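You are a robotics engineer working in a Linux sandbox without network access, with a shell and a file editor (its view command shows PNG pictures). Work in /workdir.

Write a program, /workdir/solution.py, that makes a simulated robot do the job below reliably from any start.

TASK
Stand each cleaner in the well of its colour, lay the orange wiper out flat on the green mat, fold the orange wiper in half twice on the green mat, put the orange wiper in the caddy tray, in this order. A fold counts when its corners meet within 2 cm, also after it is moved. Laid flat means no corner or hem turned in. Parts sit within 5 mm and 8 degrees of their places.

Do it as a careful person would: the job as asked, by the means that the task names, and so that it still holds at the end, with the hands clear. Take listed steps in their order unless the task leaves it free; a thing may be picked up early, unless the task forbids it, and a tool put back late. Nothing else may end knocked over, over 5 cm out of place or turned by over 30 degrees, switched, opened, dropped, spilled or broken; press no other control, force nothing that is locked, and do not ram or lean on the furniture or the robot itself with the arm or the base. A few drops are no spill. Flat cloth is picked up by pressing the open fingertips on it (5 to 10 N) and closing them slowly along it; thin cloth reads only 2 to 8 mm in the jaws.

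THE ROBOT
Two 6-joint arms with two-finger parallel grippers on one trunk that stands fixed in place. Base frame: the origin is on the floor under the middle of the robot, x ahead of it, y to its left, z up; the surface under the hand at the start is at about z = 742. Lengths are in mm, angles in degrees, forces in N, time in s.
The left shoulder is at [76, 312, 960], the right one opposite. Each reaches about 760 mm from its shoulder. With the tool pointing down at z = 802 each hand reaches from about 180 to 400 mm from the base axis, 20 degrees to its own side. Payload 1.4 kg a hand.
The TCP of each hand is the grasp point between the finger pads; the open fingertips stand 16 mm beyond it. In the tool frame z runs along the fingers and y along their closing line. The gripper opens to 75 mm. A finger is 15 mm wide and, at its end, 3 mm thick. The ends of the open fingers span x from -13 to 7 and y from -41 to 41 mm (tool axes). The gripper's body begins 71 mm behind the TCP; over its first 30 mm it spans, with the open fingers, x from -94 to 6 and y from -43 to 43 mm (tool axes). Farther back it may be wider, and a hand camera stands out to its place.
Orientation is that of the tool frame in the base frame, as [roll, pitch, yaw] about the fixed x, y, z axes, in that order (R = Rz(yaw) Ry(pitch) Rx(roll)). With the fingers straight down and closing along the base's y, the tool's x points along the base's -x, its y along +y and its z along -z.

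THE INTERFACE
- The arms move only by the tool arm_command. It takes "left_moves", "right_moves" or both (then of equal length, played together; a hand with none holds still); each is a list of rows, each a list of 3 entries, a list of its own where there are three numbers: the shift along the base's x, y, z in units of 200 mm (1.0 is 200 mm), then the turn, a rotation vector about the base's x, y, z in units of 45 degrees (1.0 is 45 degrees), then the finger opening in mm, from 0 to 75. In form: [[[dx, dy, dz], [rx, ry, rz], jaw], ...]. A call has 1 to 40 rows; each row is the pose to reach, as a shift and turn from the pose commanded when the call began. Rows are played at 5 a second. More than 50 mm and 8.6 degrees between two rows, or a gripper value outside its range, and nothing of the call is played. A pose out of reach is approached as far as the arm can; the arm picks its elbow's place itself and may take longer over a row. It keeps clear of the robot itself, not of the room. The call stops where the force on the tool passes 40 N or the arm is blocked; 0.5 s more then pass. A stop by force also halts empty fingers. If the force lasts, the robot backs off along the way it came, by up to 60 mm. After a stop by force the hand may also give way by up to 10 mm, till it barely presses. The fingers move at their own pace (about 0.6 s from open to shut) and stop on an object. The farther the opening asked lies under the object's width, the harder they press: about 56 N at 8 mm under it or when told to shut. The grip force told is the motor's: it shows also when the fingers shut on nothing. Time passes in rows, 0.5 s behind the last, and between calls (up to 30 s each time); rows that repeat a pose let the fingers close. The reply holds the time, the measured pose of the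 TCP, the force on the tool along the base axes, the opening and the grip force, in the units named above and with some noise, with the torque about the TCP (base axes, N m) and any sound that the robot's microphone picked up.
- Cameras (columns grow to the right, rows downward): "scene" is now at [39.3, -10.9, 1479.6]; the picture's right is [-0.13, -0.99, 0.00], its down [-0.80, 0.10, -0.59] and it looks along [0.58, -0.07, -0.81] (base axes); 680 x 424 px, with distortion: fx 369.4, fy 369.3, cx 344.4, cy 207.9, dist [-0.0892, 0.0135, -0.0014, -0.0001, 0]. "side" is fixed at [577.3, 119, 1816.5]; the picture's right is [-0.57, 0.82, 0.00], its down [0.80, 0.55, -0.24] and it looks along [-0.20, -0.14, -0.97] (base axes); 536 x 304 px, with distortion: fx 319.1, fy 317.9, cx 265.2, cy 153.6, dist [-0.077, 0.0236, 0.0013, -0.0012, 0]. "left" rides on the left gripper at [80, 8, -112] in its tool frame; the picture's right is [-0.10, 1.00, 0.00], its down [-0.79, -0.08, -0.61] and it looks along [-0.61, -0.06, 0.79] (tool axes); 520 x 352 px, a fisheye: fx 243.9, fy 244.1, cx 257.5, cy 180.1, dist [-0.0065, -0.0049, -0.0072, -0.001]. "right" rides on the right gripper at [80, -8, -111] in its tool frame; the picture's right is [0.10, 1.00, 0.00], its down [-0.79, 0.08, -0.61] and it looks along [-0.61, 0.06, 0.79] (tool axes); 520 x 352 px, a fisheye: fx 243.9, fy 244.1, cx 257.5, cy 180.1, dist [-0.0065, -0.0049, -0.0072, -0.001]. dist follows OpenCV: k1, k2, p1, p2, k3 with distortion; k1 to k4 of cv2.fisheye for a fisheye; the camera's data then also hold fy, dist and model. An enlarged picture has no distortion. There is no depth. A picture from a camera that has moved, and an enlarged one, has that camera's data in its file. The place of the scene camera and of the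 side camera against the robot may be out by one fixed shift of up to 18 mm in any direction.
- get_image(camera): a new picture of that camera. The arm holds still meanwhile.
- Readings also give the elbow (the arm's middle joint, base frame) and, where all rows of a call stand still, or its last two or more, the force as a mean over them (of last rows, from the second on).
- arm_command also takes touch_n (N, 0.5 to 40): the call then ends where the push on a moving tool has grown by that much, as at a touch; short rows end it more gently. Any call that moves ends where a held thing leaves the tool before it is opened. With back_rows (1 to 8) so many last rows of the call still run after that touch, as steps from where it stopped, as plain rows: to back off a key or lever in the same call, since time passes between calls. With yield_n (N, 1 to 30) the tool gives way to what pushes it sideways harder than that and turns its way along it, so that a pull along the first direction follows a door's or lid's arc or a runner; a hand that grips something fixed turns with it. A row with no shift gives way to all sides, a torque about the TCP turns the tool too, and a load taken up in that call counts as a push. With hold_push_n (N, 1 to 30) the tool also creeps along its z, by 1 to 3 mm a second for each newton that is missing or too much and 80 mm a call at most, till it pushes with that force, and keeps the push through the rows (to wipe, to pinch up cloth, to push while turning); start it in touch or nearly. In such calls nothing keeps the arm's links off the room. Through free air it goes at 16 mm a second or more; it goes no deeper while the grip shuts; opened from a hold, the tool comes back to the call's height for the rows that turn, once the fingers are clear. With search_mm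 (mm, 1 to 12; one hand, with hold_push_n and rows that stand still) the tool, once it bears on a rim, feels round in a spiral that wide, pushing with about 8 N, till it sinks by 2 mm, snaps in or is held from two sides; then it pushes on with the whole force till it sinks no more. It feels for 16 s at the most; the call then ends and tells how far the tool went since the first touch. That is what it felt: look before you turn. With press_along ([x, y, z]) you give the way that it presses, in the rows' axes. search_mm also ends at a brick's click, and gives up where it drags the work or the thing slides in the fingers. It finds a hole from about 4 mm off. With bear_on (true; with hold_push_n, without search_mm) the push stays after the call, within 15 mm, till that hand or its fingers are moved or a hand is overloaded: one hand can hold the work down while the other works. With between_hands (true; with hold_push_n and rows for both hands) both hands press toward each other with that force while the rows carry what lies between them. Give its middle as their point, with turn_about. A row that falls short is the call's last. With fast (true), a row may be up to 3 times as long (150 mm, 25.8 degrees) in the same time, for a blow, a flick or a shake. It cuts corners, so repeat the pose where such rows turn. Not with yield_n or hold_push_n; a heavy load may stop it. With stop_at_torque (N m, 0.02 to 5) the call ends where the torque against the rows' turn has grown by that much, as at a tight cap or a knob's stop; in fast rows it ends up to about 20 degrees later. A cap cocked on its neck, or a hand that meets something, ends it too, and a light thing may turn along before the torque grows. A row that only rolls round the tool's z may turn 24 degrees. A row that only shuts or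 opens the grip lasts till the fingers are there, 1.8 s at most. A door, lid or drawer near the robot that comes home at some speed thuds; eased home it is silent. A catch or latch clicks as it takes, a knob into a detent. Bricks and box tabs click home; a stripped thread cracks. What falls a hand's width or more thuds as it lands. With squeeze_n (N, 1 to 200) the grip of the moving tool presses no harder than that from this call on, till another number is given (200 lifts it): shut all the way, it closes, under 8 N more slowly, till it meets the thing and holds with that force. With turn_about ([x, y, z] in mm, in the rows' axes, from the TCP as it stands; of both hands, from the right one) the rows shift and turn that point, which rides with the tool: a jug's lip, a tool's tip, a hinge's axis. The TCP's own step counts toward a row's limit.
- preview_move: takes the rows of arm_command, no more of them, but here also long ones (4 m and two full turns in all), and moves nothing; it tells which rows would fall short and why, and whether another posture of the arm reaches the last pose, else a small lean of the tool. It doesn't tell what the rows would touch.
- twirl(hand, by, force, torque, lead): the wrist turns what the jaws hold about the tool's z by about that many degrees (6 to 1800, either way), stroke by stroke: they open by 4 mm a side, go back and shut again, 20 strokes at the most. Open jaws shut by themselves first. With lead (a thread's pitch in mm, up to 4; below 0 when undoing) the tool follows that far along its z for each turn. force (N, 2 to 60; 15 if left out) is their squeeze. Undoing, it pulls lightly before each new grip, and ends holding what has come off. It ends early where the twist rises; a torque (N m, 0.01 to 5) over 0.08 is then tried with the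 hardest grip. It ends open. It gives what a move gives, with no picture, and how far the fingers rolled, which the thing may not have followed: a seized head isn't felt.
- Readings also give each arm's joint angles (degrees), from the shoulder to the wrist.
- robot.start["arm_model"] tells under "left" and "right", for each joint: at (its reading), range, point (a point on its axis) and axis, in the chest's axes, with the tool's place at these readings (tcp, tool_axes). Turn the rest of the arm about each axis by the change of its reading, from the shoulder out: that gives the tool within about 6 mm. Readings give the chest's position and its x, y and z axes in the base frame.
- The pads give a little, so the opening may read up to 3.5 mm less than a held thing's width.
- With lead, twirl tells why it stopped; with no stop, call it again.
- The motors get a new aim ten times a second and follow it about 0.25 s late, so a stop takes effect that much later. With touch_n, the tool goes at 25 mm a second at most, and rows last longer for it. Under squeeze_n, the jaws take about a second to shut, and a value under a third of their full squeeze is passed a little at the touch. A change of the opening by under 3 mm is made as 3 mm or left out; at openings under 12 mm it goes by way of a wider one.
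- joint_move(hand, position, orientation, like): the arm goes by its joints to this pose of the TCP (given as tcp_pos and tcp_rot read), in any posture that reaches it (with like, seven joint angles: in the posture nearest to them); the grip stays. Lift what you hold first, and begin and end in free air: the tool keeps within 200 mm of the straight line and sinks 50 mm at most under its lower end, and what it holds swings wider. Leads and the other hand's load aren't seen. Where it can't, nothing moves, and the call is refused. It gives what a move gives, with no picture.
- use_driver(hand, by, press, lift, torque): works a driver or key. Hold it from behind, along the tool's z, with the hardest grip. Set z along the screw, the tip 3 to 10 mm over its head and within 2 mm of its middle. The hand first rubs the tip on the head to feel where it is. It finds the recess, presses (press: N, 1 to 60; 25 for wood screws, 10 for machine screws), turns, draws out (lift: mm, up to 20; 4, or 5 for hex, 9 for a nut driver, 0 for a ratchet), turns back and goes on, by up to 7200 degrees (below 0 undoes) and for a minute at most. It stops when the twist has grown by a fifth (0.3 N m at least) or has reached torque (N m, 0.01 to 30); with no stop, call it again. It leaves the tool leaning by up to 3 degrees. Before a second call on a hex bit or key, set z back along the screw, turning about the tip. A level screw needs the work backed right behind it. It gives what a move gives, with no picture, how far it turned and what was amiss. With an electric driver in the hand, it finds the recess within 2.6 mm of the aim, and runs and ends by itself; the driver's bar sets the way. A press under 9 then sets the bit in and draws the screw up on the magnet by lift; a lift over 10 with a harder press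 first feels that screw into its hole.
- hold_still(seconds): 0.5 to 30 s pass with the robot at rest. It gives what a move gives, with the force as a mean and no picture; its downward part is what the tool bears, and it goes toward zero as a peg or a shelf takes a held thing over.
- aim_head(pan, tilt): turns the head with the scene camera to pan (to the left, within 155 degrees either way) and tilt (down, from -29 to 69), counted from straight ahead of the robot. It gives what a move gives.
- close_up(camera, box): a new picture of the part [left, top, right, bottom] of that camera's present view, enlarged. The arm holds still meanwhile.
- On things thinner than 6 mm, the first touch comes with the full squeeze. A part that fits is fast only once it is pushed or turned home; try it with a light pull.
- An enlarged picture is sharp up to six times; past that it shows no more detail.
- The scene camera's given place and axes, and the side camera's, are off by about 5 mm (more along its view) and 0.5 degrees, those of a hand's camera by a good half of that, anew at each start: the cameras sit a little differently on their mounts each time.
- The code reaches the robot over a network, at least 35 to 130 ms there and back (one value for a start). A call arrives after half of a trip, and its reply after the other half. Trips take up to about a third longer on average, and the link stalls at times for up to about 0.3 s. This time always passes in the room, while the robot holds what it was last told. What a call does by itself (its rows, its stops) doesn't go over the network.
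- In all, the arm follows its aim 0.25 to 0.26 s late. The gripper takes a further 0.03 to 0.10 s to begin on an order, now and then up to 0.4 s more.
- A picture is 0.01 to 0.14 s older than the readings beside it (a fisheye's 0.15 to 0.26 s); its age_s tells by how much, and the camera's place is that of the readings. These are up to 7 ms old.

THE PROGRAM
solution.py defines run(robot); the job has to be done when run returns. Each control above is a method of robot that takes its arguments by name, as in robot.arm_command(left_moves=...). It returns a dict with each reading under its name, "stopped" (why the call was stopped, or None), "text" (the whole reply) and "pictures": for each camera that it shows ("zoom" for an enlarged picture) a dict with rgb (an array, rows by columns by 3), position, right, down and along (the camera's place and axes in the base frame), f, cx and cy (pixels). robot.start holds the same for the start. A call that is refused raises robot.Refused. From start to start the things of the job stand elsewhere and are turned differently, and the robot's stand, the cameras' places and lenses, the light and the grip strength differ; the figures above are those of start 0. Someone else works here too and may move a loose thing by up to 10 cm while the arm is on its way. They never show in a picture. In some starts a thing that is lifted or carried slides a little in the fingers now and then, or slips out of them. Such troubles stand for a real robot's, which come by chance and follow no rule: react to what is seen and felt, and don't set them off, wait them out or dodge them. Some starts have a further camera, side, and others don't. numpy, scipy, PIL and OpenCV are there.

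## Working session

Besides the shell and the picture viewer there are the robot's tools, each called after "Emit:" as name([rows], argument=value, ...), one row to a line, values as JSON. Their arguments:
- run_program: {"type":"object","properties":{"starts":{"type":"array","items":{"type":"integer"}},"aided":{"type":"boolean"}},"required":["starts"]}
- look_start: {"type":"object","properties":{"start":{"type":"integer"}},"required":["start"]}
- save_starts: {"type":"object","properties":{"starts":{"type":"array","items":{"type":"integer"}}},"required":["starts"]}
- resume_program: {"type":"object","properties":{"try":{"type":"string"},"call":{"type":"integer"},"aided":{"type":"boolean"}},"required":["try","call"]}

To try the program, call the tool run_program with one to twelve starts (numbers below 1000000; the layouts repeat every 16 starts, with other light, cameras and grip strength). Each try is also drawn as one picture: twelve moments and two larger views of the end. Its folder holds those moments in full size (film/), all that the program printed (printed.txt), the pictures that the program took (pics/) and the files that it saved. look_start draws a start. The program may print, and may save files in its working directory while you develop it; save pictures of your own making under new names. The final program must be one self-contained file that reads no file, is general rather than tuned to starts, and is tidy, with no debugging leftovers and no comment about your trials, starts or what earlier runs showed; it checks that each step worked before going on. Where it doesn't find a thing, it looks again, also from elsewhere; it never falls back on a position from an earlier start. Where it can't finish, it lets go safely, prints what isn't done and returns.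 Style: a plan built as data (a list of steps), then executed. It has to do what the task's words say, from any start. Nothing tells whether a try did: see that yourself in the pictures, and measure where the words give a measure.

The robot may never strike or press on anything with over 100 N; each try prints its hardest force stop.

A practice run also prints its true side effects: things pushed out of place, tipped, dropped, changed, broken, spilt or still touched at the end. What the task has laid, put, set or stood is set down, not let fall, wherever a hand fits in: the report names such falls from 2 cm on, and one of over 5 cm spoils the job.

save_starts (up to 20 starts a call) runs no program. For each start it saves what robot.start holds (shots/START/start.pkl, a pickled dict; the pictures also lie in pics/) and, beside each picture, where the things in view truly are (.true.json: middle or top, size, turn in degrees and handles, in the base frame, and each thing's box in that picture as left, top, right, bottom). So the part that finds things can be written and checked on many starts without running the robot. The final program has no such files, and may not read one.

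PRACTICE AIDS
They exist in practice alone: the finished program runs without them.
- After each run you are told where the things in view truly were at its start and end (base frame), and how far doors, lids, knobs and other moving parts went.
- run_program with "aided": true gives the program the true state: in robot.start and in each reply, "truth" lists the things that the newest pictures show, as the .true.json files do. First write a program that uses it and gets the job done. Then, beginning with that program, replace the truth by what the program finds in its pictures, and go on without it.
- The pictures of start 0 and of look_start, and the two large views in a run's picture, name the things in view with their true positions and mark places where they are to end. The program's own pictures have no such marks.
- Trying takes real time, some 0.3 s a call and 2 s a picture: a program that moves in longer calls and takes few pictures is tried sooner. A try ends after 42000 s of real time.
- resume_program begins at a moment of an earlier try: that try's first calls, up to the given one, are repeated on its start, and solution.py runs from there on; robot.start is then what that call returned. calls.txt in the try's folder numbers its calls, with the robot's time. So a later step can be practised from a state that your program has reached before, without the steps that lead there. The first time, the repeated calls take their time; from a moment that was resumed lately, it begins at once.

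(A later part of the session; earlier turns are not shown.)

```bash
cd /workdir && sed -n '1,162p;208,420p' src/50_cleaners.py
```

```text
# ------------------------------------------------------------- the cleaners

# hole is the radius of the cleaner's well, and seat its place along the row of wells.
Cleaner = namedtuple("Cleaner", "name colour radius height cap_radius cap_height hole seat")
CLEANERS = (Cleaner("contact cleaner can", "red", 22.0, 125.0, 20.9, 30.0, 23.0, 66.5),
            Cleaner("alcohol bottle", "blue", 18.2, 100.0, 11.4, 21.0, 20.0, 12.5),
            Cleaner("swab tube", "green", 15.0, 90.0, 13.5, 21.5, 16.0, -34.5),
            Cleaner("grease pen", "yellow", 10.0, 110.0, 9.0, 21.0, 11.0, -74.5))
RIM_Z, FLOOR_Z = 778.0, 744.0
RING = 3.5  # the width of the coloured ring round each well

# How to move a cleaner: the poses that grip it where it is and in its well, each with the way that leads out.
Transfer = namedtuple("Transfer", "cleaner hand pick pick_exit place place_exit")
Ways = namedtuple("Ways", "poses exits cost gaps")


class Rod(namedtuple("Rod", "top axis")):
    """A cleaner's pose: the middle of its top, and the way from there to its foot."""

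    def at(self, depth):
        return self.top + np.multiply.outer(depth, self.axis)

    def placed(self, pose):
        return Rod(pose.pos + pose.rot @ self.top, pose.rot @ self.axis)


def barrel(rod, radius, depths, count=48):
    """Circles round a rod at these depths below its top."""
    first, second = np.linalg.svd(rod.axis[None])[2][1:]
    circle = radius * toward(np.arange(count) * 360 / count) @ [first, second]
    return (rod.at(depths)[:, None] + circle).reshape(-1, 3)


def hull(pixels):
    return pixels[cv2.convexHull(np.float32(pixels), returnPoints=False)[:, 0]]


def beyond(polygon, pixels):
    """How far each pixel lies outside a convex polygon."""
    normals = -leftward(unit(np.roll(polygon, -1, axis=0) - polygon))
    return (pixels @ normals.T - (polygon * normals).sum(axis=1)).max(axis=1)


def sight_caps(picture, cleaner, guess, spread, hinges=()):
    """The poses that explain a patch of a cleaner's colour as its cap, each after how well it does, best first.

    The top may lie off the guess by spread along the three axes, and the rod may have turned about the hinges."""
    def moved(x):
        return Rod(guess.top + x[:3] * spread, turn(x[3:] @ np.reshape(hinges, (-1, 3))) @ guess.axis)

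    def shape(x):
        return hull(picture.pixels(barrel(moved(x), cleaner.cap_radius, (0, cleaner.cap_height))))

    brush = cv2.getStructuringElement(cv2.MORPH_ELLIPSE, (1 + 2 * int(np.ptp(shape(np.zeros(3 + len(hinges))), axis=0).min() / 9),) * 2)
    labels, _ = ndimage.label(cv2.morphologyEx(np.uint8(mask_of(picture, cleaner.colour)), cv2.MORPH_OPEN, brush))
    found = [(0.0, guess)]
    for label in 1 + np.flatnonzero(np.bincount(labels.ravel())[1:] > 20):
        patch = np.argwhere(labels == label)[:, ::-1]
        across = np.linalg.svd(picture.rays(patch.mean(axis=0))[None])[2][1:]
        middle = guess.at(cleaner.cap_height / 2)
        x = vec(np.linalg.pinv(across * spread) @ across @ (picture.pos - middle), np.zeros(len(hinges)))
        if length(x) > 3 or not 0.35 < len(patch) / max(cv2.contourArea(np.float32(shape(x))), 1) < 2.2:
            continue
        border = outline(labels == label)
        x = robust_fit(lambda x: beyond(shape(x), border) + 0.9, x, (6, 1), lambda x: x, 5 / len(border) ** 0.5)
        shared = np.sum(beyond(shape(x), patch) < 0)
        found.append((shared / (cv2.contourArea(np.float32(shape(x))) + len(patch) - shared), moved(x)))
    return sorted(found, key=lambda item: -item[0])


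class Row(namedtuple("Row", "middle yaw")):
    """The caddy's row of wells; yaw is the heading from the tray to the wells."""

    def at(self, ahead, left):
        axis = toward(self.yaw)
        return self.middle + at_height(np.multiply.outer(ahead, axis) + np.multiply.outer(left, leftward(axis)), 0)

    def well(self, cleaner):
        return self.at(0, cleaner.seat)


def sight_wells(picture, guess, reach, cleaners, hidden):
    """The row of wells within reach of the guess, by the rings for these cleaners, or None.

    hidden are cleaners with their poses, in front of the rings."""
    masks = {cleaner: np.uint8(mask_of(picture, cleaner.colour)) for cleaner in cleaners}
    for cleaner, rod in hidden:
        cover = hull(picture.pixels(barrel(rod, cleaner.radius + 1, (0, cleaner.height))))
        cv2.fillConvexPoly(masks[cleaner], np.int32(cover), 0)
    steps = np.arange(-reach - 100, reach + 100.1, 1.5)
    ground = guess.middle + at_height(np.stack(np.meshgrid(steps, steps), axis=-1), 0)
    pixels = picture.pixels(ground)
    around = np.hypot(*np.meshgrid(*[np.arange(-33, 33.1, 1.5)] * 2))
    scores = {}
    for cleaner, mask in masks.items():
        ring, beside = (abs(around - cleaner.hole - RING / 2 - off) < 1.6 for off in (0, 5))
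        scores[cleaner] = cv2.filter2D(sample(mask, pixels) * picture.inside(pixels), -1,
                                       ring / ring.sum() - beside / beside.sum())
    yaws = guess.yaw + (np.arange(-30, 30.1, 1.5) if len(cleaners) > 1 else vec(0))
    votes = np.array([sum(np.roll(score, -np.int32(np.round(cleaner.seat * leftward(toward(yaw)) / 1.5))[::-1], (0, 1))
                          for cleaner, score in scores.items()) for yaw in yaws])
    k, *cell = np.unravel_index(np.argmax(votes), votes.shape)
    if votes.max() < 0.15 + 0.1 * len(cleaners):
        return None
    row = Row(ground[tuple(cell)], yaws[k])
    rays = {cleaner: picture.rays(np.argwhere(mask)[:, ::-1]) for cleaner, mask in masks.items() if mask.any()}

    def misses(x):
        moved = Row(row.middle + x[:3], row.yaw + x[3])
        return [length(strike(picture.pos, part, moved.middle[2]) - moved.well(cleaner)[:2]) - cleaner.hole - RING / 2
                for cleaner, part in rays.items()]

    x, whole = np.zeros(4), rays
    for band in (4.5, 3.2):
        rays = whole
        rays = {cleaner: part[abs(miss) < band] for (cleaner, part), miss in zip(whole.items(), misses(x))}
        x = robust_fit(lambda x: vec(*misses(x)), x, (6,), lambda x: x / 8, 8 / sum(map(len, rays.values())) ** 0.5)
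    return Row(row.middle + x[:3], row.yaw + x[3])


def sight_foot(picture, cleaner, well, rod, spread, resting):
    """The middle of a well and the shift of a held cleaner, from how its foot covers the dark hole; or None.

    The cleaner may lie off its guess by the rows of spread; a resting one stands on the rim."""
    def cover(shift, growth):
        sole = barrel(rod, cleaner.radius + growth - 1, (cleaner.height,))
        side = barrel(rod, cleaner.radius + growth, cleaner.height - vec(2, 45))
        return hull(picture.pixels(np.vstack([sole, side]) + shift))

    def border(mask):
        pixels = np.argwhere(mask & ~ndimage.binary_erosion(mask, border_value=1))[::2, ::-1]
        return pixels[length(strike(picture.pos, picture.rays(pixels), well[2]) - well[:2]) < cleaner.hole + 7]

    dark = cv2.GaussianBlur(np.float32(picture.rgb), (0, 0), 0.8).max(axis=-1) < 18
    inner = border(ndimage.binary_opening(dark, iterations=2))
    outer = border(ndimage.binary_closing(dark | mask_of(picture, cleaner.colour), iterations=2))
    outer = outer[beyond(cover(3 * rod.axis, 2), outer) > 0]
    if min(len(inner), len(outer)) < 50:
        return None
    rays, grain = (picture.rays(inner), picture.rays(outer)), length(well - picture.pos) / picture.lens[0, 0]

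    def misses(x):
        hole, ring = (length(strike(picture.pos, part, well[2] + x[2]) - well[:2] - x[:2]) - cleaner.hole for part in rays)
        return vec(np.maximum(hole, -grain * beyond(cover(x[3:6] @ spread, x[6]), inner)), ring - RING) + grain / 2

    def prior(x):
        height = (rod.at(cleaner.height) + x[3:6] @ spread - well - x[:3])[2]
        return vec(x[:3] / 3, x[3:6], x[6] / 0.35, resting * height / 0.2)

    fits = [robust_fit(misses, vec(np.zeros(5), slide, 0), (1.2, 0.4, 0.15), prior, 40 / len(inner) ** 0.5)
            for slide in (0, -1.2, 1.2)]
    x = min(fits, key=lambda x: np.minimum(abs(misses(x)), 0.5).sum())
    LOG('     fit', x[:3], x[3:6] * length(spread), x[6], 100 * np.mean(abs(misses(x)) < 0.35))
    SHOT(picture, 'foot', lines=[barrel(Rod(well + x[:3], UP), cleaner.hole, (0,)), barrel(rod, cleaner.radius + x[6], (cleaner.height - 2,)) + x[3:6] @ spread], extra=dict(colour=cleaner.colour, well=well, rod=rod, spread=spread, resting=resting))
    return (well + x[:3], x[3:6] @ spread) if np.mean(abs(misses(x)) < 0.35) > 0.45 else None


class Caddy:
    """Finding the cleaners and standing them in their wells."""

            raise Trouble("the caddy is not to be seen")
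        self.row = Row(vec(strike(picture.pos, row.middle - picture.pos, RIM_Z), RIM_Z), row.yaw)
        bench.tray = self.row.at(-131, -2)[:2], row.yaw
        for name, (ahead, left, half, top) in self.PARTS.items():
            bench.things[name] = Block(self.row.at(ahead, left)[:2], row.yaw, half, TABLE_Z, top)
        for cleaner in CLEANERS:
            rod = self.locate(cleaner, picture)
            LOG('survey', cleaner.colour, rod and rod.top, ERR(bench, cleaner, rod))
            if rod is None:
                self.rods.pop(cleaner, None)
                self.seated.discard(cleaner)
                continue
            (self.seated.add if rod.top[2] > TABLE_Z + cleaner.height + 2 else self.seated.discard)(cleaner)
            self.rods[cleaner] = rod
            bench.things[cleaner.name] = self.post(cleaner, rod)
        SHOT(picture, 'survey', marks=[self.row.well(c) for c in CLEANERS] + [r.top for r in self.rods.values()])

    def ways_in(self, hand, cleaner, rod, opening, rise, others):
        """All ways to grip an upright cleaner: poses, exits, a cost, and the gaps to the fixed and the other things."""
        lean, depth, azimuth, slant = np.meshgrid(self.LEANS, self.DEPTHS + cleaner.cap_height, self.AZIMUTHS,
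                                                  self.SLANTS, indexing="ij")
        poses = Pose(rod.top - depth[..., None] * UP, tool(azimuth.ravel(), lean.ravel()).reshape(*lean.shape, 3, 3))
        back = slant * np.tan(np.radians(np.clip(lean, 0, 48)))
        exits = (depth + 40)[..., None] * at_height(-back[..., None] * toward(azimuth), 1.0)
        arm = self.rig.arms[hand]
        room = np.min([arm.room(shifted(poses, shift)) for shift in (0, exits, rise * UP)], axis=0)
        reached = room > 3
        cost = np.where(reached, 2 * np.maximum(12 - room, 0) + 0.2 * abs(lean) + 2 * np.maximum(-lean, 0)
                        + 3 * (depth.max() > depth) + 0.04 * abs(wrap(azimuth - arm.bearing(rod.top))) + 1 - slant, np.inf)
        ways = Pose(poses.pos[reached] + np.multiply.outer((0, 0.45, 1), exits[reached]), poses.rot[reached])
        groups = {"fixed": [TABLE, *self.bench.obstacles([other.name for other in CLEANERS])], **others}
        gaps = {name: np.full(cost.shape, np.inf) for name in groups}
        for name, group in groups.items():
            if reached.any():
                gaps[name][reached] = clearance(ways, gripper_points(opening), group).min(axis=0)
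        return Ways(poses, exits, cost, gaps)

    def blindness(self, hand, cleaner, poses, post):
        """A cost for how far a post hides a cleaner's well from the camera of the hand that brings the cleaner."""
        well = self.row.well(cleaner)
        eyes = placed(poses, self.rig.mounts[hand].pos[None]) + (RIM_Z - FLOOR_Z) * UP
        gap = post.distance(well + (eyes - well) * np.linspace(0.05, 0.8, 16)[:, None]).min(axis=-1)
        return 300 * np.clip(0.9 - gap / cleaner.radius, 0, 1) ** 2

    def choose(self):
        """The transfer with which the safest order of all that are still to be made begins."""
        waiting = [cleaner for cleaner in self.rods if cleaner not in self.seated]
        options, blind = {}, {}
        for cleaner, hand in itertools.product(waiting, HANDS):
            others = {(other, seated): [self.post(other, self.seat(other) if seated else self.rods[other])]
                      for other in self.rods for seated in (False, True) if other != cleaner}
            options[cleaner, hand] = (
                self.ways_in(hand, cleaner, self.rods[cleaner], 2 * cleaner.radius + 18, 20, others),
                self.ways_in(hand, cleaner, self.seat(cleaner), 2 * cleaner.radius + 8, 50, others))
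            blind[cleaner, hand] = {key: self.blindness(hand, cleaner, options[cleaner, hand][1].poses, post)
                                    for key, (post,) in others.items()}

        @functools.cache
        def best(cleaner, seated):
            found = []
            for hand in HANDS:
                costs, around = [], [(other, other in seated) for other in self.rods if other != cleaner]
                for _, _, cost, gaps in options[cleaner, hand]:
                    gap = np.min([gaps[key] for key in ["fixed", *around]], axis=0)
                    costs.append(cost + 0.25 * np.maximum(18 - gap, 0) ** 2 + 1000 * (gap < 2))
                costs[1] += sum(blind[cleaner, hand][key] for key in around)
                total = sum(cost.min(axis=(2, 3)) for cost in costs)
                grip = np.unravel_index(np.argmin(total), total.shape)
                ends = []
                for (poses, exits, _, gaps), cost in zip(options[cleaner, hand], costs):
                    k = grip + np.unravel_index(np.argmin(cost[grip]), cost.shape[2:])
                    ends += [Pose(poses.pos[k], poses.rot[k]), exits[k]]
                found.append((total[grip], Transfer(cleaner, hand, *ends)))
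            return min(found, key=lambda item: item[0])

        orders = [[best(cleaner, frozenset(self.seated.union(order[:k]))) for k, cleaner in enumerate(order)]
                  for order in itertools.permutations(waiting)]
        order = min(orders, key=lambda order: sum(min(cost, 3000 - 100 * k) for k, (cost, _) in enumerate(order)))
        LOG('order', *[f"{t.cleaner.colour} {t.hand[0]} c{c:.0f} lean{np.degrees(np.arcsin(-t.pick.rot[2, 0])):.0f} az{heading(-leftward(t.pick.rot[:2, 1])):.0f}/{heading(-leftward(t.place.rot[:2, 1])):.0f} |" for c, t in order])
        if order[0][0] >= 1000:
            raise Trouble(f"no hand has room to move the {order[0][1].cleaner.name}")
        return order[0][1]

    def pick(self, transfer):
        """Take a cleaner off the table; tell its pose in the tool frame."""
        rig, cleaner, hand = self.rig, transfer.cleaner, transfer.hand
        self.bench.travel({hand: shifted(transfer.pick, transfer.pick_exit)}, {hand: 2 * cleaner.radius + 18})
        rig.wait(0.5)
        picture = rig.look(hand)
        SHOT(picture, 'before', marks=[r.top for r in self.rods.values()])
        for other, known in self.rods.items():
            sightings = [(match, length(unit(rod.top - picture.pos) - unit(known.top - picture.pos)) > 0.07)
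                         for match, rod in sight_caps(picture, other, known, vec(40, 40, 3)) if match]
            if sightings and sightings[0][0] > 0.87 and all(elsewhere for _, elsewhere in sightings):
                raise Trouble(f"the {other.name} has been moved")
        known = self.rods[cleaner]
        picture = rig.look_at(hand, barrel(known, cleaner.cap_radius + 15, (-12, cleaner.cap_height + 12)))
        match, rod = sight_caps(picture, cleaner, known, vec(5, 5, 4))[0]
        shift = rod.top - known.top
        LOG('  before', shift, 100 * match)
        if match < 0.6:
            raise Trouble(f"the {cleaner.name} is not where it was")
        grip = shifted(transfer.pick, shift)
        rig.move({hand: shifted(grip, 0.5 * transfer.pick_exit)}, step=20)
        rig.move({hand: grip}, step=14)
        rig.settle({hand: grip})
        HAND(hand, f'  at grip {tip_of(grip)}')
        rig.stand({hand: np.linspace(rig.width(hand), 2 * cleaner.radius - 10, 6).tolist() + [0, 0]})
        HAND(hand, '  gripped')
        if abs(rig.width(hand) - 2 * cleaner.radius + 1.2) > 3:
            raise Trouble(f"the fingers did not shut on the {cleaner.name}")
        pose = rig.pose(hand)
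        return Rod((rod.top - pose.pos) @ pose.rot * [1, 0, 1], unit(rod.axis @ pose.rot * [1, 0, 1]))

    def carry(self, transfer, held, goal):
        cleaner, hand = transfer.cleaner, transfer.hand
        load = barrel(held, cleaner.radius, np.linspace(0, cleaner.height, 8), 8)
        self.rig.move({hand: shifted(self.rig.pose(hand), 12 * UP)}, step=10)
        self.rig.move({hand: self.bench.route(hand, goal, [load], [cleaner.name])}, step=30)

    def lower(self, hand, forces):
        """Let the hand sink, with these forces in turn, till it bears on something."""
        for force in forces:
            height = self.rig.tip(hand)[2]
            self.rig.stand({hand: [0] * (3 + force)}, hold_push_n=force, press_along=[0, 0, -1])
            LOG('   lower', height - self.rig.tip(hand)[2], self.rig.state[hand + '_ft_force'])
            if height - self.rig.tip(hand)[2] < 0.8 * force + 1:
                return

    def release(self, transfer, way_out):
        self.rig.stand({transfer.hand: [2 * transfer.cleaner.radius + 8] * 2})
        self.rig.move({transfer.hand: shifted(self.rig.pose(transfer.hand), way_out)}, step=20)

    def insert(self, transfer, held):
        """Bring a held cleaner's foot over its well, watching it, and lower it to the bottom."""
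        rig, cleaner, hand = self.rig, transfer.cleaner, transfer.hand
        self.carry(transfer, held, shifted(transfer.place, (RIM_Z - FLOOR_Z + 18) * UP))
        rig.wait(0.5)
        picture = rig.look_at(hand, barrel(Rod(self.row.well(cleaner), UP), cleaner.hole + 22, (0,)))
        row = sight_wells(picture, self.row, 18, [cleaner], [(cleaner, held.placed(rig.pose(hand)))])
        SHOT(picture, 'rings', lines=[barrel(Rod(row.well(cleaner), UP), cleaner.hole, (0,))] if row else [])
        if row is None:
            raise Trouble(f"the well of the {cleaner.name} is not where it was")
        LOG('  rings', row.middle - self.row.middle, ERR(self.bench, cleaner, held.placed(rig.pose(hand))))
        rot = turn(np.degrees(np.cross(transfer.place.rot @ held.axis, -UP))) @ transfer.place.rot
        spread = np.array([2 * np.cross([0, 1, 0], held.axis), [0, 1, 0], 4 * held.axis])
        well, foot = row.well(cleaner), held.at(cleaner.height)

        def watch(resting):
            pose = rig.pose(hand)
            picture = rig.look_at(hand, barrel(Rod(well, UP), cleaner.hole + 8, (0, 10)))
            seen = sight_foot(picture, cleaner, well, held.placed(pose), spread @ pose.rot.T, resting)
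            if seen: LOG('   foot', placed(pose, (held.at(cleaner.height) + seen[1] @ pose.rot)[None])[0] - seen[0], 'resting' if resting else '')
            else: LOG('   foot unseen')
            return (seen[0], held.at(cleaner.height) + seen[1] @ pose.rot) if seen else (well, foot)

        def depth():
            return well[2] - placed(rig.pose(hand), foot[None])[0, 2]

        for attempt in range(6):
            for height in (11, 7.5, 4.5, 2.5):
                rig.nudge(hand, Pose(well + height * UP - rot @ foot, rot))
                if height > 3:
                    well, foot = watch(resting=False)
            LOG('   FOOT', placed(rig.pose(hand), foot[None])[0] - well)
            self.lower(hand, (3, 4, 5, 5))
            if depth() > 7:
                break
            well, foot = watch(resting=True)
            held, spread = Rod(foot - cleaner.height * held.axis, held.axis), 0.8 * unit(spread)
            if abs(rig.width(hand) - 2 * cleaner.radius) > 5:
                raise Trouble(f"the {cleaner.name} has slipped in the fingers")
        else:
            raise Trouble(f"the {cleaner.name} does not go into its well")
        if depth() < RIM_Z - FLOOR_Z - 6:
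            self.lower(hand, (8, 8))
        LOG('   END', placed(rig.pose(hand), foot[None])[0] - well, 'attempts', attempt + 1)
        self.release(transfer, transfer.place_exit)
        self.bench.things[cleaner.name] = self.post(cleaner, self.seat(cleaner))
        self.seated.add(cleaner)

    def put_back(self, transfer, held):
        self.carry(transfer, held, shifted(transfer.pick, 12 * UP))
        self.lower(transfer.hand, (3, 3, 3, 3))
        self.release(transfer, transfer.pick_exit)

    def move(self, transfer):
        """Make one transfer; a cleaner that cannot be brought into its well is stood where it was."""
        held = self.pick(transfer)
        try:
            self.insert(transfer, held)
        except Trouble:
            if self.rig.jaw[transfer.hand] == 0 and self.rig.width(transfer.hand) > 10:
                self.put_back(transfer, held)
            raise

    def fill(self):
        """Stand in its well each cleaner that stands elsewhere."""
        for _ in CLEANERS:
            self.survey()
            if self.seated == set(self.rods):
                return
            transfer = self.choose()
            self.move(transfer)
            self.bench.park(transfer.hand)

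    def is_full(self):
        self.survey()
        return len(self.seated) == len(CLEANERS)
```

```bash
cd /workdir; wc -l src/*.py dev/*.py; cat build.sh
```

```text
   298 src/10_geometry.py
   192 src/20_rig.py
    76 src/30_vision.py
   173 src/40_bench.py
   416 src/50_cleaners.py
   192 src/60_cloth.py
   133 src/70_spread.py
   125 src/80_fold.py
    13 dev/arch.py
    48 dev/armfit.py
    18 dev/calfit.py
    50 dev/calfit2.py
    46 dev/calfit3.py
    21 dev/calfit4.py
    11 dev/capcheck.py
    16 dev/cc.py
     4 dev/cfg.py
    32 dev/common.py
     9 dev/crop.py
    15 dev/curl.py
    81 dev/devtools.py
    23 dev/dims.py
     4 dev/ed.py
    74 dev/expA.py
    23 dev/expB.py
    44 dev/expC.py
    36 dev/expD.py
    31 dev/expE.py
    72 dev/expF.py
   101 dev/expG.py
    17 dev/expH.py
    18 dev/expI.py
    52 dev/expJ.py
    65 dev/expK.py
   105 dev/expL.py
    27 dev/expM.py
    79 dev/expN.py
    17 dev/expO.py
    28 dev/expP.py
    59 dev/expQ.py
    51 dev/expR.py
    14 dev/f1.py
    21 dev/fake.py
    11 dev/flatcheck.py
    24 dev/footcheck.py
    17 dev/footscan.py
    20 dev/g3.py
    19 dev/gm.py
    89 dev/lib0.py
    34 dev/matsize.py
    12 dev/pinches.py
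    20 dev/plancheck.py
    44 dev/poseerr.py
    12 dev/prof.py
    25 dev/pushes.py
    41 dev/setup.py
  1591 dev/sol.py
     8 dev/st2.py
    29 dev/strip.py
    13 dev/surveycheck.py
    10 dev/trials.py
    15 dev/zz.py
  4964 total
#!/bin/bash
# ./build.sh [extra files appended]  -> solution.py ; also dev/sol.py (sources only, importable)
cd /workdir; cat src/*.py > dev/sol.py; cat src/*.py "$@" > solution.py; python3 -c "import ast;ast.parse(open('solution.py').read())"
```

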